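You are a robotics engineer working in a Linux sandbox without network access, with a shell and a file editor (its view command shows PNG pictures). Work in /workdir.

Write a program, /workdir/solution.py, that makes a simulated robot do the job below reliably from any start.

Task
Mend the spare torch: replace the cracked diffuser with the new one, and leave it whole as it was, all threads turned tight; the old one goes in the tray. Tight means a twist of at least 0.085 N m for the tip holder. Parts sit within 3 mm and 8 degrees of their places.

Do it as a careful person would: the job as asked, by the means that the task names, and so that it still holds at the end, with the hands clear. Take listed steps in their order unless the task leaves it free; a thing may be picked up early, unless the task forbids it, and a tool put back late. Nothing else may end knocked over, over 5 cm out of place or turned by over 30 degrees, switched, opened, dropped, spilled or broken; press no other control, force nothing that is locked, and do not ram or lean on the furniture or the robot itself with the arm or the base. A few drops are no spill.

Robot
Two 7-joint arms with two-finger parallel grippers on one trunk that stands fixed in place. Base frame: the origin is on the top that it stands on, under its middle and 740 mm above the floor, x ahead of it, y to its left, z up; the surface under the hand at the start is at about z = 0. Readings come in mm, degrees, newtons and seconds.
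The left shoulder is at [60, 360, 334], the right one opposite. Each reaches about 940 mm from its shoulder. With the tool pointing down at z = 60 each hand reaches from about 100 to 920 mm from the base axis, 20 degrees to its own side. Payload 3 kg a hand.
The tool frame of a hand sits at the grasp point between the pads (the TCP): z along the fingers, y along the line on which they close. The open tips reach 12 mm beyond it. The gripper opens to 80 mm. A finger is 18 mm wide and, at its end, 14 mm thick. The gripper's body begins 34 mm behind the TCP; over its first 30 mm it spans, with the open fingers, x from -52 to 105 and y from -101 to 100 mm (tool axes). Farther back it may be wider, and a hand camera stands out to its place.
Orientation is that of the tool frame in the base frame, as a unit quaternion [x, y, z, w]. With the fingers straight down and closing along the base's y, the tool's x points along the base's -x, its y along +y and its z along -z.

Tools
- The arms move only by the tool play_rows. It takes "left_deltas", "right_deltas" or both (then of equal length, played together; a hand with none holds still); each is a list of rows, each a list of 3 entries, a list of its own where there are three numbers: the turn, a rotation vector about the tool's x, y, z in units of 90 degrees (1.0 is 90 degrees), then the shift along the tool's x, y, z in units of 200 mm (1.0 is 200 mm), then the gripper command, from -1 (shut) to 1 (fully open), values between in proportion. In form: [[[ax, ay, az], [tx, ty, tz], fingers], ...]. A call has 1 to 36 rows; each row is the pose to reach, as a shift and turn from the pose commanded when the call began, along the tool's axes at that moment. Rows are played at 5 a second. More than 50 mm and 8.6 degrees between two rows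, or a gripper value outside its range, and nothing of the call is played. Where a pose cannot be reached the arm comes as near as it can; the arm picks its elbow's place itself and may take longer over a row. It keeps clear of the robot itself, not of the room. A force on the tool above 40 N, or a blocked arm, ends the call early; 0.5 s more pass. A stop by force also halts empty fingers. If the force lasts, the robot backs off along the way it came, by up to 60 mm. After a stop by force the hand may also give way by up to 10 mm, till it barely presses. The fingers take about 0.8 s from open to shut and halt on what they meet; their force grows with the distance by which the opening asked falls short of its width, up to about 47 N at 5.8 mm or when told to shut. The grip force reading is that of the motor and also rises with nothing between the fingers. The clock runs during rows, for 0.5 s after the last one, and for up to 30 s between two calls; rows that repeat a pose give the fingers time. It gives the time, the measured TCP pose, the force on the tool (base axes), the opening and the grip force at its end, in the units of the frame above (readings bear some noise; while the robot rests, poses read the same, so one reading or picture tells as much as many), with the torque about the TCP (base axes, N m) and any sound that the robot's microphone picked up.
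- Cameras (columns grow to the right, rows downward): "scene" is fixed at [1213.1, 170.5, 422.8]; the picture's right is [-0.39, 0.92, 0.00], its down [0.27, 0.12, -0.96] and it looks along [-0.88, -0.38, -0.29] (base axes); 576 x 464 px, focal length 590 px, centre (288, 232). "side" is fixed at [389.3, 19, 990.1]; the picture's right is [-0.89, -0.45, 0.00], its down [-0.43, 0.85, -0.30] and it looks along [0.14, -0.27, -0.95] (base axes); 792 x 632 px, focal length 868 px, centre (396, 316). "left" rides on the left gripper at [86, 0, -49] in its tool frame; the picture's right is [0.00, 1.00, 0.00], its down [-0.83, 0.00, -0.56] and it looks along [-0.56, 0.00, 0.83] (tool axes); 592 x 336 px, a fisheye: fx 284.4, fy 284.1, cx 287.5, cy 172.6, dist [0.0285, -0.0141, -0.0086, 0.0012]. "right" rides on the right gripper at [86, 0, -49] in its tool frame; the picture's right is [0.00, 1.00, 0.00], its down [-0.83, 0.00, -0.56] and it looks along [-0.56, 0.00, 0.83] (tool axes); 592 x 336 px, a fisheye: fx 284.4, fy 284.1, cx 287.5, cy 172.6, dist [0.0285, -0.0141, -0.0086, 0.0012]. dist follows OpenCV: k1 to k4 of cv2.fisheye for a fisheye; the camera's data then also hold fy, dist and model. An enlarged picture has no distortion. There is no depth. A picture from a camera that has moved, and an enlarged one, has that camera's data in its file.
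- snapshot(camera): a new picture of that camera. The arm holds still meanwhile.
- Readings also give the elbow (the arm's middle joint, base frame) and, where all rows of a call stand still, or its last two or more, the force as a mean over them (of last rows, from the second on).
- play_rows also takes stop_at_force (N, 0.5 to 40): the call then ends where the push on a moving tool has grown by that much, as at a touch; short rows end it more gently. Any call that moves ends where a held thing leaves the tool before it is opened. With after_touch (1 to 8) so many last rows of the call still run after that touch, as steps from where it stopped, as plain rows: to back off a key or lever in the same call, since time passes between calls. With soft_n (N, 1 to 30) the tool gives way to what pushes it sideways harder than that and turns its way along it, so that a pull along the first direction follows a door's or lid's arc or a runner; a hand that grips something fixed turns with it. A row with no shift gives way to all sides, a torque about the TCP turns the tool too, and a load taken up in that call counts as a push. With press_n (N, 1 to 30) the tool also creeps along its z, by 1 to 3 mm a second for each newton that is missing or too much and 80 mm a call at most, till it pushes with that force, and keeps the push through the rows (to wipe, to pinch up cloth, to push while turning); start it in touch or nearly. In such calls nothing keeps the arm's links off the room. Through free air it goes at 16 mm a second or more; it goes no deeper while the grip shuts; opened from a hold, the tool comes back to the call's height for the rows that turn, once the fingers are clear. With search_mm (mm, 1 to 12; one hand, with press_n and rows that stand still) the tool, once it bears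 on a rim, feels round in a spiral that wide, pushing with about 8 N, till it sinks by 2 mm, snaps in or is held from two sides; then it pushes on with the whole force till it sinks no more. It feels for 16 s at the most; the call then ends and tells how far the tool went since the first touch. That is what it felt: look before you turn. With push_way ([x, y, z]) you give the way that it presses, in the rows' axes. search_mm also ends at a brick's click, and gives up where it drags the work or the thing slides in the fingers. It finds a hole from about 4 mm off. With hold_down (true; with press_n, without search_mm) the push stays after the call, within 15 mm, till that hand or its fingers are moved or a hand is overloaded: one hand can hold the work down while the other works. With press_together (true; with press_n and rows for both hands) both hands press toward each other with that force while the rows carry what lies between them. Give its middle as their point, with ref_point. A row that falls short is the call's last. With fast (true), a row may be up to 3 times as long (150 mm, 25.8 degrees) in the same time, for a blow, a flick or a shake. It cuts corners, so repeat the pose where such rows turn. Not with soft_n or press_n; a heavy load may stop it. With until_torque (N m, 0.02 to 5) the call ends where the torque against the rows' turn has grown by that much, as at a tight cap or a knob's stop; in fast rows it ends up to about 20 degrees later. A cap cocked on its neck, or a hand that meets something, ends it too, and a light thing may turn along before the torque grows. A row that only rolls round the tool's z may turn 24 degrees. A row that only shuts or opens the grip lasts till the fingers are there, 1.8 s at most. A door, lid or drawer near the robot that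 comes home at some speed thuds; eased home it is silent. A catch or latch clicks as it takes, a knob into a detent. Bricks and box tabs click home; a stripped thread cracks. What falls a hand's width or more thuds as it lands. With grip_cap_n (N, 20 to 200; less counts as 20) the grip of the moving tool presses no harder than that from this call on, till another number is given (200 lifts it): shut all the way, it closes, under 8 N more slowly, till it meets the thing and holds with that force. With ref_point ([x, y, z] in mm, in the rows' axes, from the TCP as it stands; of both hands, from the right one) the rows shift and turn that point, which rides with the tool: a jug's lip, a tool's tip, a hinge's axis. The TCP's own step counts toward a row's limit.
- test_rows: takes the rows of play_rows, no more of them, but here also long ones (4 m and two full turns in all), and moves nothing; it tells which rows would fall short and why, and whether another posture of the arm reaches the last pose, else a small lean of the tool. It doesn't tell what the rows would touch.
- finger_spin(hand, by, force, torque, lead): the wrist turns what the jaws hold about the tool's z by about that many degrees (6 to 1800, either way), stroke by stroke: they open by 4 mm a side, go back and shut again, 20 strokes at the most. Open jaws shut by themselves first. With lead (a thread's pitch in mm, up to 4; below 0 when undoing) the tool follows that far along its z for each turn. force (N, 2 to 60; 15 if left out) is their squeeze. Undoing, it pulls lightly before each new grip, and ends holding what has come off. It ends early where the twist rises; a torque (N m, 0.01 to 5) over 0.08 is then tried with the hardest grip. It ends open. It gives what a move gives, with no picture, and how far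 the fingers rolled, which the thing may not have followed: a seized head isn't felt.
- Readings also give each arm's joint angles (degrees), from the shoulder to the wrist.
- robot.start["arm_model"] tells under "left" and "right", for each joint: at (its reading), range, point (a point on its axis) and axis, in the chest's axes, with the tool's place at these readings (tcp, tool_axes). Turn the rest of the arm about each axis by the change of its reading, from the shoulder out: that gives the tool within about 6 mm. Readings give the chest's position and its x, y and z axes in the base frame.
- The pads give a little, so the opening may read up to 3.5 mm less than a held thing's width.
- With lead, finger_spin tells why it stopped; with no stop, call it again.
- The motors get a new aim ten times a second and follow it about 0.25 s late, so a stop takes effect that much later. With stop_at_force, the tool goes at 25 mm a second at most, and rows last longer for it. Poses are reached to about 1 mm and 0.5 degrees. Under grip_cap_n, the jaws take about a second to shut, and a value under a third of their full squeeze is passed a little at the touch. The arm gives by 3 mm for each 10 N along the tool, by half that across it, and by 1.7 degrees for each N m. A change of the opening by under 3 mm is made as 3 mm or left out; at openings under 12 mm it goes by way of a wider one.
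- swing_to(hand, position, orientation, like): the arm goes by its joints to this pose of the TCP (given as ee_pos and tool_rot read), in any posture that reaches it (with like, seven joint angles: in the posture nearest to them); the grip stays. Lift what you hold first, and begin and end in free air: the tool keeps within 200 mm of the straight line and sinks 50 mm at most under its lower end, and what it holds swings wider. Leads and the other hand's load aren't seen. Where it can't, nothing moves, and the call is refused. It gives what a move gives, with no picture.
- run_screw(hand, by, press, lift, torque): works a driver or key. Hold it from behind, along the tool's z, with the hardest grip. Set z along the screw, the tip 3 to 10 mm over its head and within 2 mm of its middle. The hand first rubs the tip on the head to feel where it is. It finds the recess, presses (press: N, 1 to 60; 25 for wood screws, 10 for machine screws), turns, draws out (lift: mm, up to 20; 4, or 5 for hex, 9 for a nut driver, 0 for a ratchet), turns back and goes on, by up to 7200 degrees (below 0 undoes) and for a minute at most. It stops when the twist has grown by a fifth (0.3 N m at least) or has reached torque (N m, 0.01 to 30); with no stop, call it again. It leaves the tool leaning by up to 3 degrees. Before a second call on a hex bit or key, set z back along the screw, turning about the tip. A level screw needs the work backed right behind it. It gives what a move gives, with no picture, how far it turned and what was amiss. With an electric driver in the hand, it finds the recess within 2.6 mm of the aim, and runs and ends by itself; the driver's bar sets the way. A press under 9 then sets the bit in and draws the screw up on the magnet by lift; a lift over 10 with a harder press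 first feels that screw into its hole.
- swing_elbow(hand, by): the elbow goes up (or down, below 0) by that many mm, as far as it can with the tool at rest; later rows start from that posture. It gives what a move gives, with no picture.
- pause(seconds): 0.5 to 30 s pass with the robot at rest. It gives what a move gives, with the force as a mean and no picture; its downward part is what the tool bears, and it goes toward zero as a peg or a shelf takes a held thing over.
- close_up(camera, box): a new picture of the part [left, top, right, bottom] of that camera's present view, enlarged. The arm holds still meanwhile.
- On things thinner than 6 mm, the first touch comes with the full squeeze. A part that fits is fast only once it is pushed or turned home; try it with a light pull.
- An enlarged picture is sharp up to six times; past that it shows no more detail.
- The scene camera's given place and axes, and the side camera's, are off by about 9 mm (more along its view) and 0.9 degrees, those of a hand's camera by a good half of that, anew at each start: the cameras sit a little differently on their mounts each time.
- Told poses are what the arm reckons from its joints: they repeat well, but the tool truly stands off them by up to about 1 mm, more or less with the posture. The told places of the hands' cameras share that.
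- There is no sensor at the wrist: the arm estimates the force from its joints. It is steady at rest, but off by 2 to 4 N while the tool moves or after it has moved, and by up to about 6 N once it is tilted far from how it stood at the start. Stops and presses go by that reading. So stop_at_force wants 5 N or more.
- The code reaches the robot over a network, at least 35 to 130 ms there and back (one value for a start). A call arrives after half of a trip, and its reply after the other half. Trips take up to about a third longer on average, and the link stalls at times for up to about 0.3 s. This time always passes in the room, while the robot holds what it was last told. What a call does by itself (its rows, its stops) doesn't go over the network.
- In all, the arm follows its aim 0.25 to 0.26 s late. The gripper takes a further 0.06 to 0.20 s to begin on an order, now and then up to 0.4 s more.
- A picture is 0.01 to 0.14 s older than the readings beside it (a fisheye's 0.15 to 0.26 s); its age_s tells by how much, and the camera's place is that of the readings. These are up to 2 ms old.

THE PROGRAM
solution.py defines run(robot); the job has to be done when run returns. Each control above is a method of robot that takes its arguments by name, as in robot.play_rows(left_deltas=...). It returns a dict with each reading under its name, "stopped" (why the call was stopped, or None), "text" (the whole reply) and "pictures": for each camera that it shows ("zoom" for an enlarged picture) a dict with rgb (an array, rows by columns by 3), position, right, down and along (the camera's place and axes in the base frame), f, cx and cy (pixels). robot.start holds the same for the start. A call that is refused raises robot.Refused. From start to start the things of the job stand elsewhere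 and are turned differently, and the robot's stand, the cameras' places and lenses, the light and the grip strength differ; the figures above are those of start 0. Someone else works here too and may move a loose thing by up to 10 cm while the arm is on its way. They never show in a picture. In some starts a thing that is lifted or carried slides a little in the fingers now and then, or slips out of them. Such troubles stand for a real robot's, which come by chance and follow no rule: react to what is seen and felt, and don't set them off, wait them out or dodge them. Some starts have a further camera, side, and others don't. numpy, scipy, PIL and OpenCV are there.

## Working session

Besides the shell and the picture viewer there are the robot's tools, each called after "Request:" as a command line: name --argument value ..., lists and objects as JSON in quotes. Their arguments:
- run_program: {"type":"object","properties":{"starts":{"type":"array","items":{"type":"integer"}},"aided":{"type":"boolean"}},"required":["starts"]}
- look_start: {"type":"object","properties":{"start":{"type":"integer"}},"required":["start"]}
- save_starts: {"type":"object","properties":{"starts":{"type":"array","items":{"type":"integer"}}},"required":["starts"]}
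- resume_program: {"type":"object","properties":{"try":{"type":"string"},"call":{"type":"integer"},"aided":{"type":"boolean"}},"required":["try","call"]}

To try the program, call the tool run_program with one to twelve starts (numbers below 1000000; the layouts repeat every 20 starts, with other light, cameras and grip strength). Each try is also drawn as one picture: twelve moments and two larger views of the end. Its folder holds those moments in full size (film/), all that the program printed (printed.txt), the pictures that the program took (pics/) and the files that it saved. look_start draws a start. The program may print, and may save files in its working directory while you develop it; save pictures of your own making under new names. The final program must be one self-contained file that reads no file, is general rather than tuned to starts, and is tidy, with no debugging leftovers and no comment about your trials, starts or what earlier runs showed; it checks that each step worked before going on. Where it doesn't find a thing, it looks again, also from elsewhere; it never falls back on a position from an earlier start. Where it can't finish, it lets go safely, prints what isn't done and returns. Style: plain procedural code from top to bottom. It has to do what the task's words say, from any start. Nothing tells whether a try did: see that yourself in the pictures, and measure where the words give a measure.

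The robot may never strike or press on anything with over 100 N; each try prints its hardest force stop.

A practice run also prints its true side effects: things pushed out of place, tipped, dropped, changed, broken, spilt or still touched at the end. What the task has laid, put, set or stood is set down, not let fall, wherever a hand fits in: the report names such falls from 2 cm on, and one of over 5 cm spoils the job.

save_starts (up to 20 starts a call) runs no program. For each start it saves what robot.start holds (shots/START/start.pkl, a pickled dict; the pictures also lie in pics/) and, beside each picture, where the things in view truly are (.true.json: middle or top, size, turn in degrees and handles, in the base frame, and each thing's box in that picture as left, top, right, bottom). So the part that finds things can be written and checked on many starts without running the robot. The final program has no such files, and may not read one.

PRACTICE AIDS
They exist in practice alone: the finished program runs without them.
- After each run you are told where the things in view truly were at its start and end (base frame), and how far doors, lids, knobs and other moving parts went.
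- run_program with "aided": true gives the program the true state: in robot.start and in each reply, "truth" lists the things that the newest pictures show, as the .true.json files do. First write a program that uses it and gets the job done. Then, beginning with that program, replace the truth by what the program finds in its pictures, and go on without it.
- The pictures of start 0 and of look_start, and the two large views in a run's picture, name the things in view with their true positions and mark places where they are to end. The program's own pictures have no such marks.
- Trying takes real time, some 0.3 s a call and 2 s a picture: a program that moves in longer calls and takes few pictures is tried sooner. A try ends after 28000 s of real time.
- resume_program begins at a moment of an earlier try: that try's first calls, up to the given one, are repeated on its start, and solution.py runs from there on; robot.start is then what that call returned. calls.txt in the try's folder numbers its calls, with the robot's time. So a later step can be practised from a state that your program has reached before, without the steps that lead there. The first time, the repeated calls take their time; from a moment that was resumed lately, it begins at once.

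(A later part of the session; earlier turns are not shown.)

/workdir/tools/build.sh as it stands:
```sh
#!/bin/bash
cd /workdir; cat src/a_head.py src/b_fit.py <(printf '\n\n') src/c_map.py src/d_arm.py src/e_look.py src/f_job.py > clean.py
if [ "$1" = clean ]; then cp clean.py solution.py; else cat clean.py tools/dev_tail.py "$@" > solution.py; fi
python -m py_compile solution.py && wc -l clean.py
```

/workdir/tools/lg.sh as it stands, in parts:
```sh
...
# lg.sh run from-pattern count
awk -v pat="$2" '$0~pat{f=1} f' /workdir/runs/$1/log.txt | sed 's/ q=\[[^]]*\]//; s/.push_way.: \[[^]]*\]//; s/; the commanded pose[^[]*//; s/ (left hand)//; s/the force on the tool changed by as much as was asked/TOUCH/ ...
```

```bash
cd /workdir && for s in 14 15 16 17 18 19 8 4; do echo "== $s"; grep -n "snap\b\|heard\|< tight\|recover\|crack" runs/017_start$s/log.txt | sed 's/ q=\[[^]]*\]//' | cut -c1-230; done
```

```text
== 14
42:  #44 play_rows t=78.8 p=[424.9, -90.0, 223.2] yaw=90.2 z=[-0.24 -0.08] F=[-0.3, 1.0, -0.1] Tz=-0.14 o=24.7 g=38.1   ['heard: pop']
149:> recover [] t=347.6 call=126
254:< tight True
288:  #240 play_rows t=659.6 p=[425.2, -90.7, 113.9] yaw=-90.2 z=[-0.08 -0.08] F=[0.3, 1.2, 1.2] Tz=-0.03 o=24.7 g=38.0 {'press_n': 8, 'search_mm': 4, 'push_way': [0.007078003074870189, -0.004233197995032595, 0.9999659903752762]} 
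== 15
42:  #44 play_rows t=77.9 p=[425.0, -140.5, 222.4] yaw=90.2 z=[-0.    0.16] F=[0.3, -1.0, -3.5] Tz=0.05 o=24.6 g=41.6   ['heard: pop']
228:< tight True
267:  #216 play_rows t=602.1 p=[425.4, -140.9, 113.3] yaw=-89.8 z=[ 0.   -0.16] F=[-2.3, -0.3, 9.7] Tz=0.01 o=24.6 g=42.3   ['heard: snap']
== 16
41:  #43 play_rows t=70.4 p=[425.2, -89.4, 223.5] yaw=-90.2 z=[-0.16  0.  ] F=[-0.6, 0.1, 0.6] Tz=-0.06 o=24.6 g=37.4   ['heard: pop']
221:< tight True
260:  #209 play_rows t=560.2 p=[425.0, -91.4, 112.4] yaw=-90.3 z=[-0.16  0.16] F=[-3.6, 1.2, 9.3] Tz=-0.17 o=24.6 g=37.2   ['heard: snap']
== 17
41:  #43 play_rows t=75.2 p=[424.8, -90.3, 222.9] yaw=-90.2 z=[0. 0.] F=[0.1, -1.0, -1.0] Tz=0.26 o=24.5 g=47.9   ['heard: pop']
238:< tight True
277:  #224 play_rows t=585.2 p=[424.9, -91.6, 114.4] yaw=-89.8 z=[ 0.   -0.49] F=[0.0, 1.1, 9.4] Tz=0.15 o=24.5 g=46.8   ['heard: snap']
== 18
41:  #43 play_rows t=74.7 p=[424.6, -189.1, 223.0] yaw=-90.2 z=[-0.08 -0.24] F=[-0.5, -0.5, -0.8] Tz=-0.14 o=24.6 g=39.3   ['heard: pop']
138:> recover [] t=305.3 call=116
237:< tight True
275:  #226 play_rows t=587.6 p=[424.8, -191.7, 113.8] yaw=-90.0 z=[ 0.   -0.32] F=[-0.5, -2.0, 10.4] Tz=0.35 o=24.6 g=39.3   ['heard: snap']
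== 19
41:  #43 play_rows t=72.5 p=[475.3, -39.7, 223.5] yaw=-90.0 z=[0.24 0.08] F=[0.3, 0.5, -1.6] Tz=-0.09 o=24.8 g=43.7   ['heard: pop']
223:< tight True
263:  #210 play_rows t=584.8 p=[475.6, -40.5, 113.4] yaw=-90.3 z=[-0.   -0.16] F=[-2.1, 0.5, 9.1] Tz=0.24 o=24.8 g=44.6   ['heard: snap']
== 8
41:  #43 play_rows t=70.4 p=[425.3, -39.6, 183.9] yaw=-90.1 z=[0.24 0.08] F=[-0.4, -0.2, -0.3] Tz=-0.12 o=0.0 g=30.5  stopped in row 13 (left hand): the held thing left the tool; the commanded pose is now the measured one ['heard:
42:> recover [] t=70.4 call=43
258:< tight True
297:  #240 play_rows t=597.5 p=[425.1, -40.6, 112.9] yaw=-90.2 z=[-0.08  0.08] F=[-2.1, -0.9, 9.8] Tz=-0.09 o=24.0 g=40.0   ['heard: snap']
== 4
41:  #43 play_rows t=73.7 p=[424.0, -89.8, 223.1] yaw=-89.7 z=[-0.32 -0.  ] F=[-1.2, 0.0, -2.6] Tz=-0.05 o=24.6 g=50.0   ['heard: pop']
219:< tight True
250:  #202 play_rows t=570.9 p=[423.8, -90.3, 114.0] yaw=-90.8 z=[ 0.64 -0.49] F=[-2.5, 1.1, 1.6] Tz=0.16 o=24.6 g=49.8 {'press_n': 8, 'search_mm': 4, 'push_way': [0.005657663353025789, 0.0, 0.9999839952946166]} stopped in row 3 (
```

View /workdir/runs/017_start8/film.png

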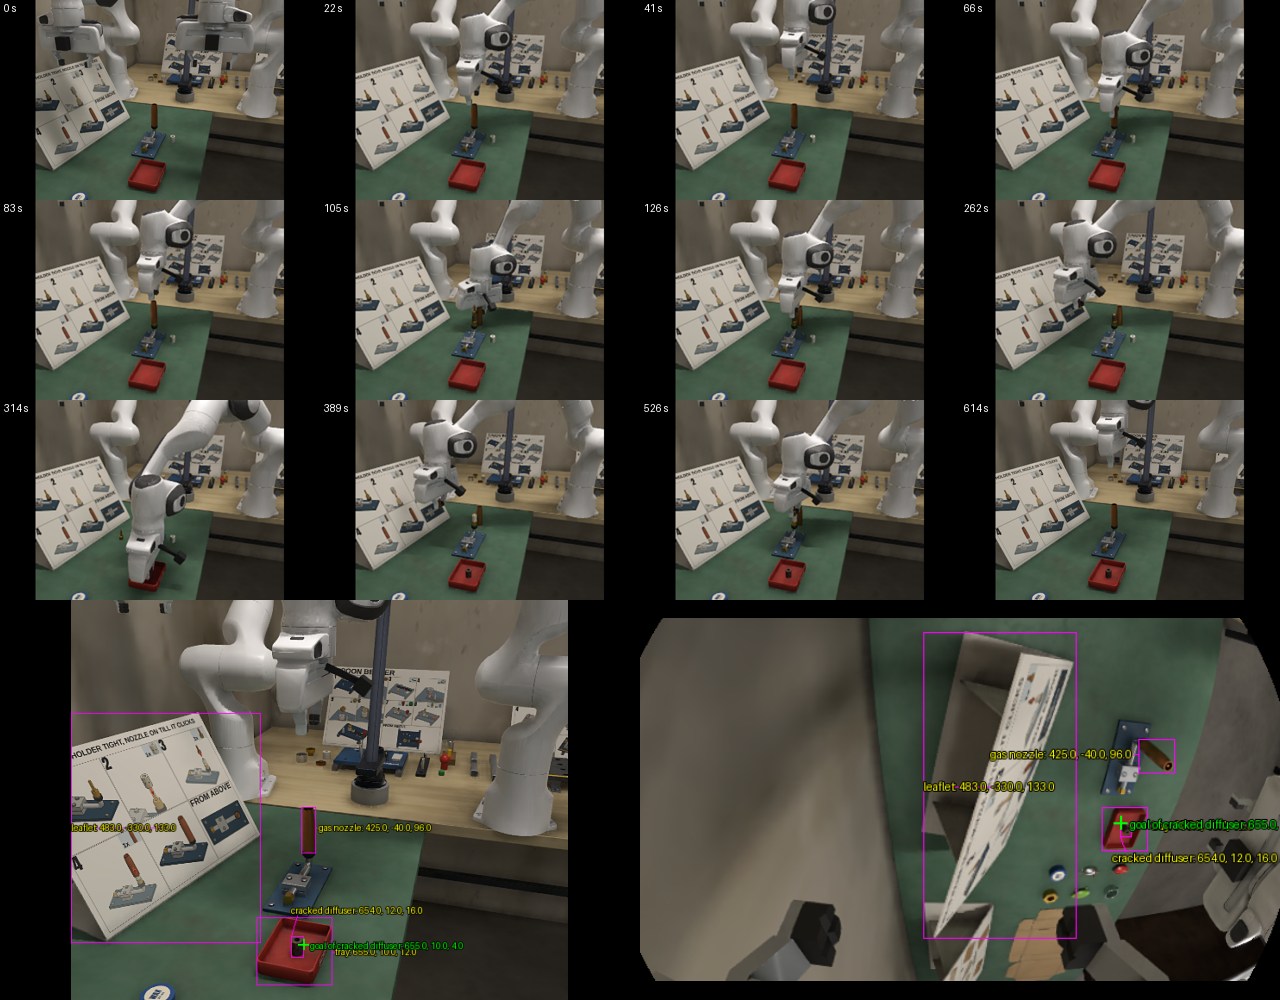

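```bash
cd /workdir && sed -n 280,305p runs/017_start14/log.txt | sed 's/ q=\[[^]]*\]//; s/.push_way.: \[[^]]*\]//' | cut -c1-420; echo; sed -n 243,265p runs/017_start4/log.txt | sed 's/ q=\[[^]]*\]//; s/.push_way.: \[[^]]*\]//' | cut -c1-420; echo; sed -n 36,70p runs/017_start8/log.txt | sed 's/ q=\[[^]]*\]//; s/.push_way.: \[[^]]*\]//' | cut -c1-320
```

```text
  #233 play_rows t=634.3 p=[424.7, -91.6, 252.0] yaw=-89.8 z=[-0.16 -0.  ] F=[-0.3, 0.7, -1.0] Tz=-0.2 o=24.7 g=38.2   
  #234 play_rows t=635.5 p=[424.9, -91.2, 223.3] yaw=-89.8 z=[-0.16 -0.  ] F=[-1.5, 0.6, -0.4] Tz=-0.09 o=24.7 g=37.9   
> look_in_hand [] t=635.5 call=234
   fit051 nozzle (0, 1.5, 27, 0, 0, 0) -> [424.86 -90.37 164.29] ax [-0.06 -0.15] spin 30.2 match 0.87 (1.1s)
< in hand [ 0.96  0.26 59.11] lean -0.3 moved 0.3
  #237 play_rows t=639.0 p=[425.0, -91.6, 200.8] yaw=-90.3 z=[0.24 0.24] F=[-1.2, 1.4, 0.0] Tz=0.01 o=24.7 g=37.8   
  #238 play_rows t=645.0 p=[425.0, -91.3, 148.8] yaw=-90.3 z=[-0.16  0.  ] F=[-1.3, -0.4, -0.1] Tz=-0.19 o=24.7 g=38.1 {'stop_at_force': 7}  
  #239 play_rows t=648.7 p=[424.7, -91.6, 122.2] yaw=-89.8 z=[ 0.24 -0.4 ] F=[0.2, -0.2, -2.1] Tz=-0.15 o=24.7 g=38.2 {'stop_at_force': 7} stopped in row 16 (left hand): the force on the tool changed by as much as was asked; the commanded pose now l 
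  #240 play_rows t=659.6 p=[425.2, -90.7, 113.9] yaw=-90.2 z=[-0.08 -0.08] F=[0.3, 1.2, 1.2] Tz=-0.03 o=24.7 g=38.0 {'press_n': 8, 'search_mm': 4, } stopped in row 3 (left hand): it sank and bears again, or is held from two sides; the commanded pose is now th ['the left tool went since the first touch: [0.5, 1.3, -4.9]', 'heard: snap']
> look_in_hand [] t=659.6 call=240
   fit052 nozzle (0, 1.5, 27, 0, 0, 0) -> [424.92 -89.88  54.54] ax [ 0.28 -0.09] spin 30.0 match 0.84 (1.0s)
< in hand [ 1.   -0.13 59.36] lean -0.3 moved 0.5
> release [] t=659.6 call=242
  #243 play_rows t=662.5 p=[425.1, -90.7, 113.9] yaw=-90.2 z=[-0.08 -0.08] F=[1.0, 0.6, -3.8] Tz=-0.03 o=24.7 g=38.4   
  #244 play_rows t=664.1 p=[425.2, -90.7, 113.9] yaw=-90.2 z=[-0.08 -0.08] F=[0.4, 1.3, 1.4] Tz=-0.03 o=40.8 g=0.1   
  #245 play_rows t=666.3 p=[425.6, -90.7, 165.1] yaw=-90.2 z=[-0.08 -0.08] F=[-1.1, -0.1, 0.8] Tz=-0.28 o=40.8 g=0.1   
> locate ['nozzle'] t=666.3 call=245
  #246 play_rows t=667.5 p=[425.2, -90.5, 174.7] yaw=-90.2 z=[-0.08 -0.08] F=[-1.1, 0.1, 1.0] Tz=-0.14 o=43.7 g=0.0   
  #247 play_rows t=668.5 p=[425.1, -90.6, 175.0] yaw=-90.2 z=[0.32 0.32] F=[-0.7, 0.2, 1.7] Tz=-0.16 o=43.7 g=0.1   
   fit053 nozzle (0, 0, 7.5, 0, 0, 0) -> [425.29 -90.06  55.59] ax [0. 0.] spin 0.0 match 0.75 (0.5s)
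   fit054 nozzle (3, 3, 13.5, 8, 8, 0) -> [425.03 -89.57  54.98] ax [ 0.28 -0.87] spin 0.0 match 0.95 (3.1s)
< locate nozzle [425.03 -89.57  54.98] [ 0.   -0.02  1.  ]
  #250 play_rows t=674.6 p=[425.1, -90.5, 174.9] yaw=-90.2 z=[0.32 0.32] F=[-0.7, 0.2, 1.7] Tz=-0.16 o=59.8 g=0.1   
  #251 play_rows t=677.2 p=[425.4, -90.3, 300.4] yaw=-90.0 z=[-0.08 -0.08] F=[-0.5, 0.5, 0.4] Tz=-0.1 o=59.8 g=0.2   

  #196 play_rows t=546.2 p=[424.7, -92.4, 222.3] yaw=-90.1 z=[-0.08 -0.24] F=[-3.4, 2.5, -2.0] Tz=-0.12 o=24.6 g=50.3   
> look_in_hand [] t=546.2 call=196
   fit046 nozzle (0, 1.5, 27, 0, 0, 0) -> [424.28 -91.45 163.99] ax [ 0.19 -0.03] spin 29.9 match 0.89 (1.0s)
< in hand [ 1.3  -0.03 58.4 ] lean -0.5 moved 0.1
  #199 play_rows t=549.7 p=[425.0, -91.3, 200.5] yaw=-90.0 z=[0.08 0.24] F=[-1.7, 1.3, 1.6] Tz=0.05 o=24.6 g=49.5   
  #200 play_rows t=555.7 p=[424.1, -91.1, 149.3] yaw=-90.0 z=[0.08 0.41] F=[-2.1, 1.2, -0.3] Tz=0.14 o=24.6 g=49.8 {'stop_at_force': 7}  
  #201 play_rows t=559.6 p=[424.5, -91.1, 121.9] yaw=-90.0 z=[ 0.   -0.32] F=[-3.5, -0.2, -3.5] Tz=-0.01 o=24.6 g=50.1 {'stop_at_force': 7} stopped in row 16 (left hand): the force on the tool changed by as much as was asked; the commanded pose now l 
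  #202 play_rows t=570.9 p=[423.8, -90.3, 114.0] yaw=-90.8 z=[ 0.64 -0.49] F=[-2.5, 1.1, 1.6] Tz=0.16 o=24.6 g=49.8 {'press_n': 8, 'search_mm': 4, } stopped in row 3 (left hand): it sank and bears again, or is held from two sides; the commanded pose is now th ['the left tool went since the first touch: [-0.6, 1.0, -4.9]', 'heard: snap']
> look_in_hand [] t=570.9 call=202
   fit047 nozzle (0, 1.5, 27, 0, 0, 0) -> [424.2  -89.55  56.01] ax [-0.44  0.2 ] spin 29.2 match 0.89 (1.2s)
< in hand [ 1.43 -0.19 57.98] lean -0.5 moved 0.5
> release [] t=570.9 call=204
  #205 play_rows t=574.0 p=[423.8, -90.3, 114.0] yaw=-90.8 z=[ 0.56 -0.57] F=[-1.9, -0.7, -3.8] Tz=0.14 o=24.6 g=50.1   
  #206 play_rows t=575.6 p=[423.9, -90.3, 114.0] yaw=-90.8 z=[ 0.56 -0.57] F=[-2.6, 0.5, 1.8] Tz=0.17 o=40.6 g=0.1   
  #207 play_rows t=577.8 p=[424.4, -90.7, 166.3] yaw=-90.8 z=[-0.24  0.08] F=[-2.4, 0.8, -1.6] Tz=-0.1 o=40.6 g=0.0   
> locate ['nozzle'] t=577.8 call=207
  #208 play_rows t=579.6 p=[423.9, -90.9, 174.7] yaw=-90.8 z=[0.16 0.32] F=[-2.3, 0.4, -0.9] Tz=-0.04 o=43.5 g=0.1   
  #209 play_rows t=580.6 p=[425.1, -90.2, 175.6] yaw=-90.3 z=[-0.08 -0.4 ] F=[-2.1, 1.1, -1.2] Tz=-0.04 o=43.5 g=0.1   
   fit048 nozzle (0, 0, 7.5, 0, 0, 0) -> [423.77 -90.1   55.12] ax [0. 0.] spin 0.0 match 0.71 (0.4s)
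   fit049 nozzle (3, 3, 13.5, 8, 8, 0) -> [424.3  -89.65  55.24] ax [-0.45 -0.24] spin 0.0 match 0.92 (3.4s)
< locate nozzle [424.3  -89.65  55.24] [-0.01 -0.    1.  ]
  #212 play_rows t=586.8 p=[425.1, -90.2, 175.6] yaw=-90.3 z=[-0.08 -0.4 ] F=[-2.0, 1.0, -1.3] Tz=-0.04 o=59.6 g=0.0   
  #213 play_rows t=589.4 p=[424.2, -89.9, 299.8] yaw=-89.8 z=[0.16 0.16] F=[-2.1, -0.2, -0.3] Tz=0.02 o=59.6 g=0.1   

> pick_up ['nozzle'] t=59.0 call=38
  #39 play_rows t=61.7 p=[425.2, -39.9, 174.7] yaw=-89.6 z=[0.08 0.08] F=[-0.3, -0.4, -0.5] Tz=-0.06 o=42.8 g=0.1   
  #40 play_rows t=62.6 p=[424.8, -38.7, 166.0] yaw=-90.2 z=[-0.16 -0.49] F=[-0.1, 0.0, 0.3] Tz=-0.13 o=42.8 g=0.0   
  #41 play_rows t=66.2 p=[425.0, -39.4, 113.5] yaw=-90.1 z=[0.08 0.08] F=[-0.4, -0.8, 0.9] Tz=0.0 o=42.8 g=0.2 {'stop_at_force': 7}  
  #42 play_rows t=67.6 p=[425.2, -39.4, 113.5] yaw=-90.1 z=[0.08 0.08] F=[0.1, -0.8, 1.2] Tz=0.01 o=24.7 g=40.2 {'grip_cap_n': 200}  
  #43 play_rows t=70.4 p=[425.3, -39.6, 183.9] yaw=-90.1 z=[0.24 0.08] F=[-0.4, -0.2, -0.3] Tz=-0.12 o=0.0 g=30.5  stopped in row 13 (left hand): the held thing left the tool; the commanded pose is now the measured one ['heard: pop']
> recover [] t=70.4 call=43
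  #45 play_rows t=73.2 p=[425.2, -39.6, 184.3] yaw=-90.1 z=[0.08 0.08] F=[-0.7, -0.4, -0.8] Tz=-0.12 o=10.0 g=0.1   
  #46 play_rows t=74.9 p=[425.0, -39.3, 219.5] yaw=-90.1 z=[0.08 0.08] F=[-0.4, 0.9, -1.2] Tz=-0.16 o=10.0 g=0.1   
> locate ['nozzle'] t=74.9 call=46
  #47 play_rows t=76.2 p=[424.9, -40.3, 219.4] yaw=-90.1 z=[0.08 0.08] F=[-0.2, 0.7, -1.1] Tz=-0.17 o=43.0 g=0.1   
  #48 play_rows t=77.5 p=[425.5, -40.1, 175.5] yaw=-90.2 z=[0.08 0.08] F=[-0.6, 0.0, 0.1] Tz=-0.17 o=43.0 g=0.0   
   fit012 nozzle (0, 0, 7.5, 0, 0, 0) -> [424.16 -41.19  57.03] ax [0. 0.] spin 0.0 match 0.47 (0.3s)
   fit013 nozzle (3, 3, 13.5, 8, 8, 0) -> [424.86 -39.81  66.02] ax [-1.35 -2.76] spin 59.8 match 0.96 (2.4s)
< locate nozzle [424.86 -39.81  66.02] [-0.02 -0.05  1.  ]
> pick_up ['nozzle'] t=77.5 call=50
  #51 play_rows t=82.7 p=[423.2, -42.4, 178.2] yaw=-90.1 z=[0.08 0.08] F=[-0.8, 0.4, -0.4] Tz=-0.15 o=43.0 g=0.0   
  #52 play_rows t=86.3 p=[423.6, -42.9, 124.3] yaw=-89.8 z=[-0.24  0.08] F=[-0.6, -0.8, -0.4] Tz=-0.07 o=43.0 g=0.1 {'stop_at_force': 7}  
  #53 play_rows t=87.7 p=[424.0, -42.6, 124.2] yaw=-89.8 z=[ 0.08 -0.41] F=[0.9, -0.6, -0.5] Tz=-0.05 o=24.7 g=39.8 {'grip_cap_n': 200}  
  #54 play_rows t=91.8 p=[423.8, -42.8, 222.7] yaw=-89.8 z=[-0.24  0.08] F=[-0.7, -0.2, -1.9] Tz=-0.15 o=24.7 g=39.8   
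> look_in_hand [] t=91.8 call=54
   fit014 nozzle (0, 1.5, 27, 0, 0, 0) -> [424.44 -39.25 164.64] ax [-0.8  -3.18] spin 30.3 match 0.89 (0.9s)
< in hand [ 3.43  0.94 57.86] lean -3.2 moved 1.0
> set_down [] t=91.8 call=56
  #57 play_rows t=96.7 p=[318.4, -50.0, 222.5] yaw=-135.1 z=[-2.46 -2.13] F=[-1.2, -0.1, -1.0] Tz=-0.06 o=24.7 g=39.7   
  #58 play_rows t=98.9 p=[318.0, -50.7, 86.6] yaw=-134.9 z=[-1.95 -2.17] F=[-0.8, 1.0, 0.5] Tz=-0.08 o=24.7 g=40.6   
> look_in_hand [] t=98.9 call=58
   fit015 nozzle (0, 1.5, 27, 0, 0, 0) -> [318.93 -51.05  28.69] ax [-0.91  0.57] spin 45.1 match 0.89 (1.0s)
< in hand [ 3.43  0.9  57.91] lean -3.2 moved 0.1
  #61 play_rows t=105.2 p=[317.8, -50.4, 58.3] yaw=-134.9 z=[-2.46 -2.14] F=[-1.1, -0.7, 1.3] Tz=-0.17 o=24.7 g=40.1 {'stop_at_force': 7} stopped in row 18 (left hand): the force on the tool changed by as much as was asked; the commanded pose now l 
> release [] t=105.2 call=61
  #62 play_rows t=106.0 p=[317.3, -49.6, 60.1] yaw=-134.9 z=[-2.42 -2.24] F=[-1.0, -1.4, -1.1] Tz=-0.06 o=24.7 g=39.5   
  #63 play_rows t=107.1 p=[317.2, -49.7, 60.0] yaw=-134.9 z=[-2.42 -2.24] F=[-0.9, -1.4, 0.1] Tz=-0.07 o=40.6 g=0.1   
  #64 play_rows t=109.3 p=[317.2, -49.7, 108.8] yaw=-134.9 z=[-2.42 -2.24] F=[0.0, 0.3, -1.4] Tz=-0.11 o=40.6 g=0.0   
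> locate ['nozzle'] t=109.3 call=64
```

```bash
cd /workdir && tools/build.sh clean && python - <<'E'
import ast,sys
src=open('solution.py').read()
print(max(len(l) for l in src.split('\n')), sum(len(l)>120 for l in src.split('\n')))
E
```

```text
1120 clean.py
125 4
```

Request:
run_program --starts '[20,21,22,23,24,25,26,27,28,29,30,31]'

```text
start 20: the program ran to its end; ended at 581 s after 230 calls; force stops 0; side effects: none; picture: runs/018_start20/film.png
truly, at the start (base frame, mm): diffuser middle [311.0, -105.0, 12.0], turned 180.0 degrees; tip holder middle [425.0, -190.0, 116.0], turned -180.0 degrees; gas nozzle middle [425.0, -190.0, 96.0], turned -180.0 degrees; scrap tray top [655.0, -140.0, 4.0], turned -180.0 degrees; leaflet middle [535.0, -474.0, 133.0], turned -178.0 degrees; tray middle [655.0, -140.0, 12.0], turned -180.0 degrees; ladybird middle [799.0, -94.0, 10.0], turned -100.0 degrees
truly, at the end (base frame, mm): diffuser middle [425.0, -189.0, 84.0], turned 179.0 degrees; tip holder middle [425.0, -190.0, 116.0], turned 159.0 degrees; gas nozzle middle [425.0, -190.0, 96.0], turned -177.0 degrees; cracked diffuser middle [655.0, -140.0, 16.0], turned 168.0 degrees; scrap tray top [655.0, -140.0, 4.0], turned -180.0 degrees; leaflet middle [535.0, -474.0, 133.0], turned -178.0 degrees; tray middle [655.0, -140.0, 12.0], turned -180.0 degrees
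Setback: the gas nozzle slipped out of the fingers.
The torch is mended.

start 21: the program ran to its end; ended at 569 s after 219 calls; force stops 0; side effects: none; picture: runs/018_start21/film.png
truly, at the start (base frame, mm): diffuser middle [292.0, -87.0, 12.0], turned -5.0 degrees; tip holder middle [425.0, -90.0, 116.0], turned -180.0 degrees; gas nozzle middle [425.0, -90.0, 96.0], turned -180.0 degrees; scrap tray top [655.0, -40.0, 4.0], turned -180.0 degrees; leaflet middle [495.0, -313.0, 133.0], turned 179.0 degrees; tray middle [655.0, -40.0, 12.0], turned -180.0 degrees
truly, at the end (base frame, mm): diffuser middle [426.0, -90.0, 84.0], turned -5.0 degrees; tip holder middle [425.0, -90.0, 116.0], turned 156.0 degrees; gas nozzle middle [425.0, -91.0, 96.0], turned -180.0 degrees; cracked diffuser middle [655.0, -41.0, 16.0], turned -180.0 degrees; scrap tray top [655.0, -40.0, 4.0], turned -180.0 degrees; leaflet middle [495.0, -313.0, 133.0], turned 179.0 degrees; tray middle [655.0, -40.0, 12.0], turned -180.0 degrees
The torch is mended.

start 22: the program ran to its end; ended at 583 s after 218 calls; force stops 0; side effects: none; picture: runs/018_start22/film.png
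truly, at the start (base frame, mm): diffuser middle [374.0, -25.0, 12.0], turned -115.0 degrees; tip holder middle [425.0, -90.0, 116.0], turned -180.0 degrees; gas nozzle middle [425.0, -90.0, 96.0], turned -180.0 degrees; scrap tray top [655.0, -40.0, 4.0], turned -180.0 degrees; leaflet middle [421.0, -370.0, 133.0], turned -175.0 degrees; tray middle [655.0, -40.0, 12.0], turned -180.0 degrees
truly, at the end (base frame, mm): diffuser middle [425.0, -89.0, 84.0], turned 169.0 degrees; tip holder middle [425.0, -90.0, 116.0], turned 157.0 degrees; gas nozzle middle [425.0, -91.0, 96.0], turned -171.0 degrees; cracked diffuser middle [653.0, -40.0, 16.0], turned -180.0 degrees; scrap tray top [655.0, -40.0, 4.0], turned -180.0 degrees; leaflet middle [421.0, -370.0, 133.0], turned -175.0 degrees; tray middle [655.0, -40.0, 12.0], turned -180.0 degrees
The torch is mended.

start 23: the program ran to its end; ended at 581 s after 223 calls; force stops 0; side effects: none; picture: runs/018_start23/film.png
truly, at the start (base frame, mm): diffuser middle [509.0, -228.0, 12.0], turned 17.0 degrees; tip holder middle [425.0, -40.0, 116.0], turned -180.0 degrees; gas nozzle middle [425.0, -40.0, 96.0], turned -180.0 degrees; scrap tray top [655.0, 10.0, 4.0], turned -180.0 degrees; leaflet middle [511.0, -379.0, 133.0], turned 175.0 degrees; tray middle [655.0, 10.0, 12.0], turned -180.0 degrees; ladybird middle [799.0, 56.0, 10.0], turned -100.0 degrees; mouse middle [802.0, -39.0, 11.0], turned -95.0 degrees; wax tin middle [800.0, -130.0, 10.0], turned 180.0 degrees; napkin ring middle [890.0, 61.0, 10.0], turned -180.0 degrees
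truly, at the end (base frame, mm): diffuser middle [425.0, -39.0, 84.0], turned 15.0 degrees; tip holder middle [425.0, -40.0, 116.0], turned 94.0 degrees; gas nozzle middle [424.0, -40.0, 96.0], turned 180.0 degrees; cracked diffuser middle [655.0, 10.0, 16.0], turned 164.0 degrees; scrap tray top [655.0, 10.0, 4.0], turned -180.0 degrees; tray middle [655.0, 10.0, 12.0], turned -180.0 degrees; leaflet middle [511.0, -379.0, 133.0], turned 175.0 degrees
The torch is mended.

start 24: the program ran to its end; ended at 581 s after 220 calls; force stops 0; side effects: none; picture: runs/018_start24/film.png
truly, at the start (base frame, mm): diffuser middle [435.0, -167.0, 12.0], turned -71.0 degrees; tip holder middle [425.0, -90.0, 116.0], turned -180.0 degrees; gas nozzle middle [425.0, -90.0, 96.0], turned -180.0 degrees; scrap tray top [655.0, -40.0, 4.0], turned -180.0 degrees; leaflet middle [522.0, -354.0, 133.0], turned 163.0 degrees; tray middle [655.0, -40.0, 12.0], turned -180.0 degrees; ladybird middle [799.0, 6.0, 10.0], turned -100.0 degrees
truly, at the end (base frame, mm): diffuser middle [425.0, -90.0, 84.0], turned -42.0 degrees; tip holder middle [425.0, -90.0, 116.0], turned 155.0 degrees; gas nozzle middle [424.0, -90.0, 96.0], turned -180.0 degrees; cracked diffuser middle [654.0, -40.0, 16.0], turned 180.0 degrees; scrap tray top [655.0, -40.0, 4.0], turned 180.0 degrees; leaflet middle [522.0, -354.0, 133.0], turned 163.0 degrees; tray middle [655.0, -40.0, 12.0], turned 180.0 degrees
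The torch is mended.

start 25: the program ran to its end; ended at 577 s after 216 calls; force stops 0; side effects: none; picture: runs/018_start25/film.png
truly, at the start (base frame, mm): diffuser middle [394.0, 12.0, 12.0], turned -121.0 degrees; tip holder middle [425.0, -90.0, 116.0], turned -180.0 degrees; gas nozzle middle [425.0, -90.0, 96.0], turned -180.0 degrees; scrap tray top [655.0, -40.0, 4.0], turned -180.0 degrees; leaflet middle [358.0, -260.0, 133.0], turned 177.0 degrees; tray middle [655.0, -40.0, 12.0], turned -180.0 degrees; ladybird middle [799.0, 6.0, 10.0], turned -100.0 degrees
truly, at the end (base frame, mm): diffuser middle [425.0, -90.0, 84.0], turned -122.0 degrees; tip holder middle [425.0, -90.0, 116.0], turned 159.0 degrees; gas nozzle middle [424.0, -89.0, 97.0], turned -180.0 degrees; cracked diffuser middle [655.0, -41.0, 16.0], turned -180.0 degrees; scrap tray top [655.0, -40.0, 4.0], turned -180.0 degrees; leaflet middle [358.0, -260.0, 133.0], turned 177.0 degrees; tray middle [655.0, -40.0, 12.0], turned -180.0 degrees
The torch is mended.

start 26: the program ran to its end; ended at 573 s after 219 calls; force stops 0; side effects: none; picture: runs/018_start26/film.png
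truly, at the start (base frame, mm): diffuser middle [392.0, 81.0, 12.0], turned -175.0 degrees; tip holder middle [425.0, -90.0, 116.0], turned -180.0 degrees; gas nozzle middle [425.0, -90.0, 96.0], turned -180.0 degrees; scrap tray top [655.0, -40.0, 4.0], turned -180.0 degrees; leaflet middle [387.0, -353.0, 133.0], turned 177.0 degrees; tray middle [655.0, -40.0, 12.0], turned -180.0 degrees; ladybird middle [799.0, 7.0, 10.0], turned -100.0 degrees
truly, at the end (base frame, mm): diffuser middle [425.0, -90.0, 84.0], turned -175.0 degrees; tip holder middle [425.0, -90.0, 116.0], turned 157.0 degrees; gas nozzle middle [424.0, -90.0, 96.0], turned -180.0 degrees; cracked diffuser middle [655.0, -38.0, 16.0], turned 180.0 degrees; scrap tray top [655.0, -40.0, 4.0], turned -180.0 degrees; leaflet middle [387.0, -353.0, 133.0], turned 177.0 degrees; tray middle [655.0, -40.0, 12.0], turned -180.0 degrees
The torch is mended.

start 27: the program ran to its end; ended at 558 s after 215 calls; force stops 0; side effects: none; picture: runs/018_start27/film.png
truly, at the start (base frame, mm): diffuser middle [365.0, -138.0, 12.0], turned 124.0 degrees; tip holder middle [425.0, -90.0, 116.0], turned -180.0 degrees; gas nozzle middle [425.0, -90.0, 96.0], turned -180.0 degrees; scrap tray top [655.0, -40.0, 4.0], turned -180.0 degrees; leaflet middle [579.0, -413.0, 133.0], turned 180.0 degrees; tray middle [655.0, -40.0, 12.0], turned -180.0 degrees
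truly, at the end (base frame, mm): diffuser middle [425.0, -90.0, 84.0], turned -147.0 degrees; tip holder middle [425.0, -90.0, 116.0], turned 153.0 degrees; gas nozzle middle [425.0, -89.0, 97.0], turned 180.0 degrees; cracked diffuser middle [654.0, -39.0, 16.0], turned 180.0 degrees; scrap tray top [655.0, -40.0, 4.0], turned 180.0 degrees; tray middle [655.0, -40.0, 12.0], turned 180.0 degrees; leaflet middle [579.0, -413.0, 133.0], turned 180.0 degrees
The torch is mended.

start 28: the program ran to its end; ended at 588 s after 240 calls; force stops 0; side effects: none; picture: runs/018_start28/film.png
truly, at the start (base frame, mm): diffuser middle [436.0, 35.0, 12.0], turned 149.0 degrees; tip holder middle [425.0, -40.0, 116.0], turned -180.0 degrees; gas nozzle middle [425.0, -40.0, 96.0], turned -180.0 degrees; scrap tray top [655.0, 10.0, 4.0], turned -180.0 degrees; leaflet middle [483.0, -330.0, 133.0], turned 168.0 degrees; tray middle [655.0, 10.0, 12.0], turned -180.0 degrees
truly, at the end (base frame, mm): diffuser middle [424.0, -40.0, 84.0], turned 95.0 degrees; tip holder middle [425.0, -40.0, 116.0], turned 153.0 degrees; gas nozzle middle [425.0, -41.0, 96.0], turned -179.0 degrees; cracked diffuser middle [654.0, 11.0, 16.0], turned 180.0 degrees; scrap tray top [655.0, 10.0, 4.0], turned 180.0 degrees; leaflet middle [483.0, -330.0, 133.0], turned 168.0 degrees; tray middle [655.0, 10.0, 12.0], turned 180.0 degrees
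Setback: the new diffuser is no longer where it was.
The torch is mended.

start 29: the program ran to its end; ended at 569 s after 222 calls; force stops 0; side effects: none; picture: runs/018_start29/film.png
truly, at the start (base frame, mm): diffuser middle [474.0, 109.0, 12.0], turned -81.0 degrees; tip holder middle [475.0, -40.0, 116.0], turned -180.0 degrees; gas nozzle middle [475.0, -40.0, 96.0], turned -180.0 degrees; scrap tray top [705.0, 10.0, 4.0], turned -180.0 degrees; leaflet middle [418.0, -243.0, 133.0], turned -167.0 degrees; tray middle [705.0, 10.0, 12.0], turned -180.0 degrees; wax tin middle [850.0, -130.0, 10.0], turned 180.0 degrees; mouse middle [852.0, -39.0, 11.0], turned -95.0 degrees
truly, at the end (base frame, mm): diffuser middle [475.0, -40.0, 84.0], turned -81.0 degrees; tip holder middle [475.0, -40.0, 116.0], turned 155.0 degrees; gas nozzle middle [475.0, -41.0, 96.0], turned -180.0 degrees; cracked diffuser middle [705.0, 11.0, 16.0], turned 179.0 degrees; scrap tray top [705.0, 10.0, 4.0], turned 180.0 degrees; leaflet middle [418.0, -243.0, 133.0], turned -167.0 degrees; tray middle [705.0, 10.0, 12.0], turned 180.0 degrees
The torch is mended.

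start 30: the program ran to its end; ended at 1664 s after 600 calls; force stops 0; side effects: none; picture: runs/018_start30/film.png
truly, at the start (base frame, mm): diffuser middle [423.0, 55.0, 12.0], turned 114.0 degrees; tip holder middle [475.0, -40.0, 116.0], turned -180.0 degrees; gas nozzle middle [475.0, -40.0, 96.0], turned -180.0 degrees; scrap tray top [705.0, 10.0, 4.0], turned -180.0 degrees; leaflet middle [584.0, -229.0, 133.0], turned -179.0 degrees; tray middle [705.0, 10.0, 12.0], turned -180.0 degrees; wax tin middle [850.0, -130.0, 10.0], turned 180.0 degrees; ladybird middle [849.0, 56.0, 10.0], turned -100.0 degrees; mouse middle [852.0, -39.0, 11.0], turned -95.0 degrees
truly, at the end (base frame, mm): diffuser middle [475.0, -40.0, 84.0], turned 114.0 degrees; tip holder middle [475.0, -40.0, 116.0], turned -26.0 degrees; gas nozzle middle [475.0, -40.0, 96.0], turned 15.0 degrees; cracked diffuser middle [705.0, 10.0, 16.0], turned 180.0 degrees; scrap tray top [705.0, 10.0, 4.0], turned 180.0 degrees; leaflet middle [584.0, -229.0, 133.0], turned -179.0 degrees; tray middle [705.0, 10.0, 12.0], turned 180.0 degrees
Setback: the gas nozzle slipped out of the fingers.
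Setback: the gas nozzle did not go onto the torch.
Setback: the gas nozzle did not go onto the torch.
Setback: the gas nozzle did not go onto the torch.
Setback: the gas nozzle did not go onto the torch.
Setback: the gas nozzle did not go onto the torch.
Setback: the gas nozzle did not go onto the torch.
Setback: the gas nozzle did not go onto the torch.
Setback: the gas nozzle did not go onto the torch.
Setback: the gas nozzle is no longer where it was.
Setback: the gas nozzle did not go onto the torch.
Setback: the hand did not get where it was sent.
Setback: the hand did not get where it was sent.
Setback: the fingers met something on the way to the gas nozzle.
Setback: the hand met something on its way down.
The torch is mended.

start 31: the program ran to its end; ended at 617 s after 223 calls; force stops 0; side effects: none; picture: runs/018_start31/film.png
truly, at the start (base frame, mm): diffuser middle [351.0, 44.0, 12.0], turned 172.0 degrees; tip holder middle [425.0, -40.0, 116.0], turned -180.0 degrees; gas nozzle middle [425.0, -40.0, 96.0], turned -180.0 degrees; scrap tray top [655.0, 10.0, 4.0], turned -180.0 degrees; leaflet middle [408.0, -290.0, 133.0], turned 172.0 degrees; tray middle [655.0, 10.0, 12.0], turned -180.0 degrees; wax tin middle [800.0, -130.0, 10.0], turned -180.0 degrees; ladybird middle [799.0, 57.0, 10.0], turned -100.0 degrees
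truly, at the end (base frame, mm): diffuser middle [425.0, -39.0, 84.0], turned 171.0 degrees; tip holder middle [425.0, -40.0, 116.0], turned -25.0 degrees; gas nozzle middle [425.0, -41.0, 96.0], turned 105.0 degrees; cracked diffuser middle [654.0, 11.0, 16.0], turned -18.0 degrees; scrap tray top [655.0, 10.0, 4.0], turned -180.0 degrees; leaflet middle [408.0, -290.0, 133.0], turned 172.0 degrees; tray middle [655.0, 10.0, 12.0], turned -180.0 degrees
The torch is mended.
```

View /workdir/runs/018_start30/film.png

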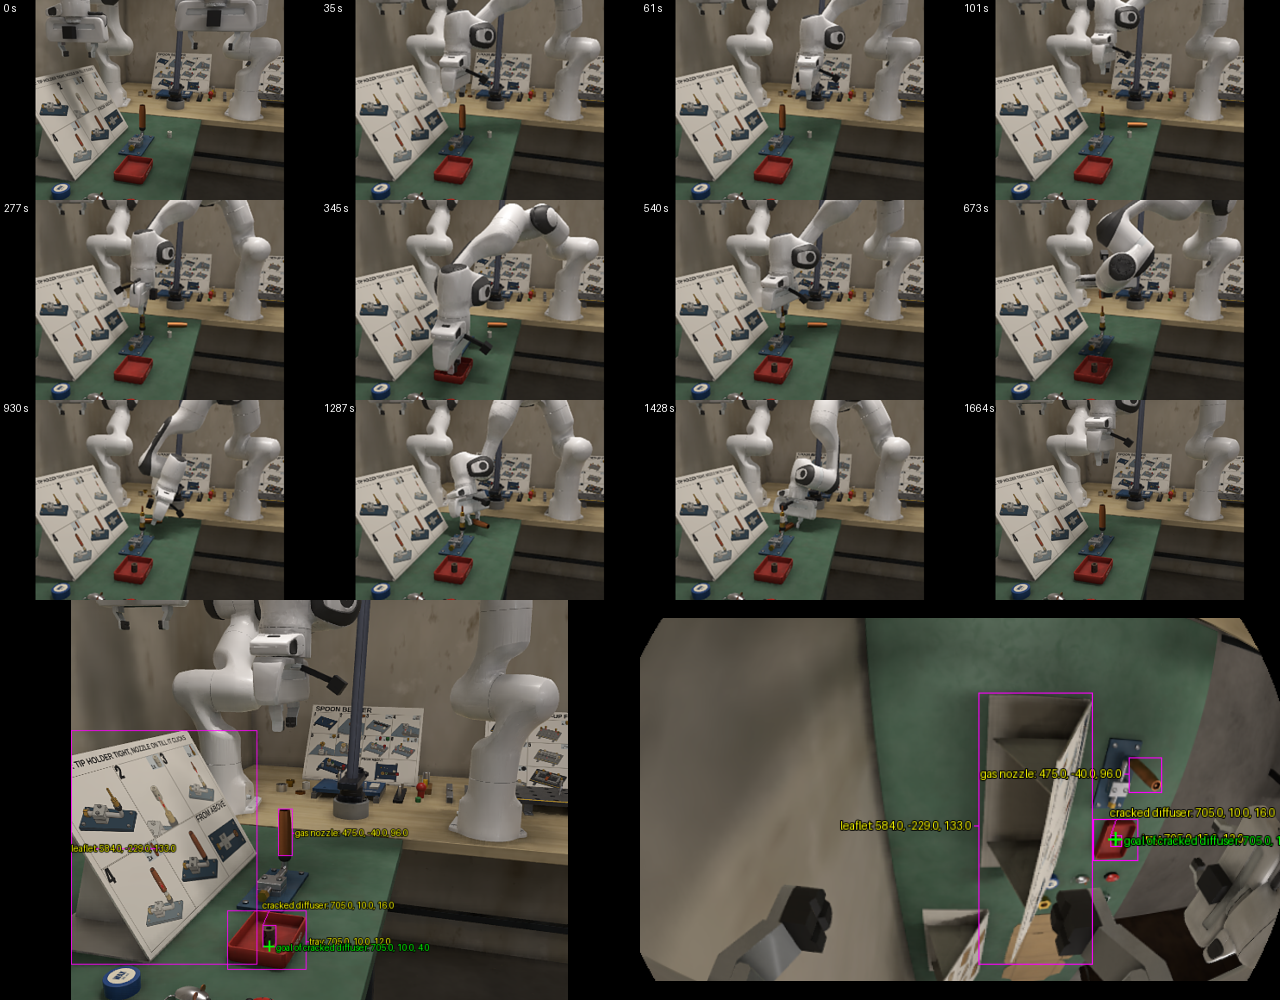

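```bash
cd /workdir && cp solution.py tools/fallback_018.py && ls runs/018_start23 runs/018_start30 && head -5 runs/018_start23/calls.txt && tools/build.sh
```

```text
runs/018_start23:
calls.txt
film
film.png
pics
printed.txt
solution.py

runs/018_start30:
calls.txt
film
film.png
pics
printed.txt
solution.py
1 2.6 s play_rows
2 6.1 s play_rows
3 7.2 s pause
4 7.2 s snapshot
5 10.0 s play_rows
1120 clean.py
```

Request:
run_program --starts '[30,23,20]'

```text
start 30: the program ran to its end; ended at 587 s after 219 calls; force stops 0; side effects: none; picture: runs/019_start30/film.png
truly, at the start (base frame, mm): diffuser middle [423.0, 55.0, 12.0], turned 114.0 degrees; tip holder middle [475.0, -40.0, 116.0], turned -180.0 degrees; gas nozzle middle [475.0, -40.0, 96.0], turned -180.0 degrees; scrap tray top [705.0, 10.0, 4.0], turned -180.0 degrees; leaflet middle [584.0, -229.0, 133.0], turned -179.0 degrees; tray middle [705.0, 10.0, 12.0], turned -180.0 degrees; wax tin middle [850.0, -130.0, 10.0], turned 180.0 degrees; ladybird middle [849.0, 56.0, 10.0], turned -100.0 degrees; mouse middle [852.0, -39.0, 11.0], turned -95.0 degrees
truly, at the end (base frame, mm): diffuser middle [475.0, -40.0, 84.0], turned 112.0 degrees; tip holder middle [475.0, -40.0, 116.0], turned 139.0 degrees; gas nozzle middle [475.0, -41.0, 96.0], turned -175.0 degrees; cracked diffuser middle [704.0, 11.0, 16.0], turned -165.0 degrees; scrap tray top [705.0, 10.0, 4.0], turned 180.0 degrees; leaflet middle [584.0, -229.0, 133.0], turned -179.0 degrees; tray middle [705.0, 10.0, 12.0], turned 180.0 degrees
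The torch is mended.

start 23: the program ran to its end; ended at 562 s after 219 calls; force stops 0; side effects: none; picture: runs/019_start23/film.png
truly, at the start (base frame, mm): diffuser middle [509.0, -228.0, 12.0], turned 17.0 degrees; tip holder middle [425.0, -40.0, 116.0], turned -180.0 degrees; gas nozzle middle [425.0, -40.0, 96.0], turned -180.0 degrees; scrap tray top [655.0, 10.0, 4.0], turned -180.0 degrees; leaflet middle [511.0, -379.0, 133.0], turned 175.0 degrees; tray middle [655.0, 10.0, 12.0], turned -180.0 degrees; ladybird middle [799.0, 56.0, 10.0], turned -100.0 degrees; mouse middle [802.0, -39.0, 11.0], turned -95.0 degrees; wax tin middle [800.0, -130.0, 10.0], turned 180.0 degrees; napkin ring middle [890.0, 61.0, 10.0], turned -180.0 degrees
truly, at the end (base frame, mm): diffuser middle [425.0, -39.0, 84.0], turned 16.0 degrees; tip holder middle [425.0, -40.0, 116.0], turned 94.0 degrees; gas nozzle middle [425.0, -40.0, 96.0], turned -176.0 degrees; cracked diffuser middle [654.0, 10.0, 16.0], turned -180.0 degrees; scrap tray top [655.0, 10.0, 4.0], turned 180.0 degrees; tray middle [655.0, 10.0, 12.0], turned 180.0 degrees; leaflet middle [511.0, -379.0, 133.0], turned 175.0 degrees
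The torch is mended.

start 20: the program ran to its end; ended at 584 s after 229 calls; force stops 0; side effects: none; picture: runs/019_start20/film.png
truly, at the start (base frame, mm): diffuser middle [311.0, -105.0, 12.0], turned 180.0 degrees; tip holder middle [425.0, -190.0, 116.0], turned -180.0 degrees; gas nozzle middle [425.0, -190.0, 96.0], turned -180.0 degrees; scrap tray top [655.0, -140.0, 4.0], turned -180.0 degrees; leaflet middle [535.0, -474.0, 133.0], turned -178.0 degrees; tray middle [655.0, -140.0, 12.0], turned -180.0 degrees; ladybird middle [799.0, -94.0, 10.0], turned -100.0 degrees
truly, at the end (base frame, mm): diffuser middle [425.0, -190.0, 84.0], turned 161.0 degrees; tip holder middle [425.0, -190.0, 116.0], turned 160.0 degrees; gas nozzle middle [425.0, -192.0, 97.0], turned -179.0 degrees; cracked diffuser middle [655.0, -139.0, 16.0], turned 180.0 degrees; scrap tray top [655.0, -140.0, 4.0], turned -180.0 degrees; leaflet middle [535.0, -474.0, 133.0], turned -178.0 degrees; tray middle [655.0, -140.0, 12.0], turned -180.0 degrees
The torch is mended.
```

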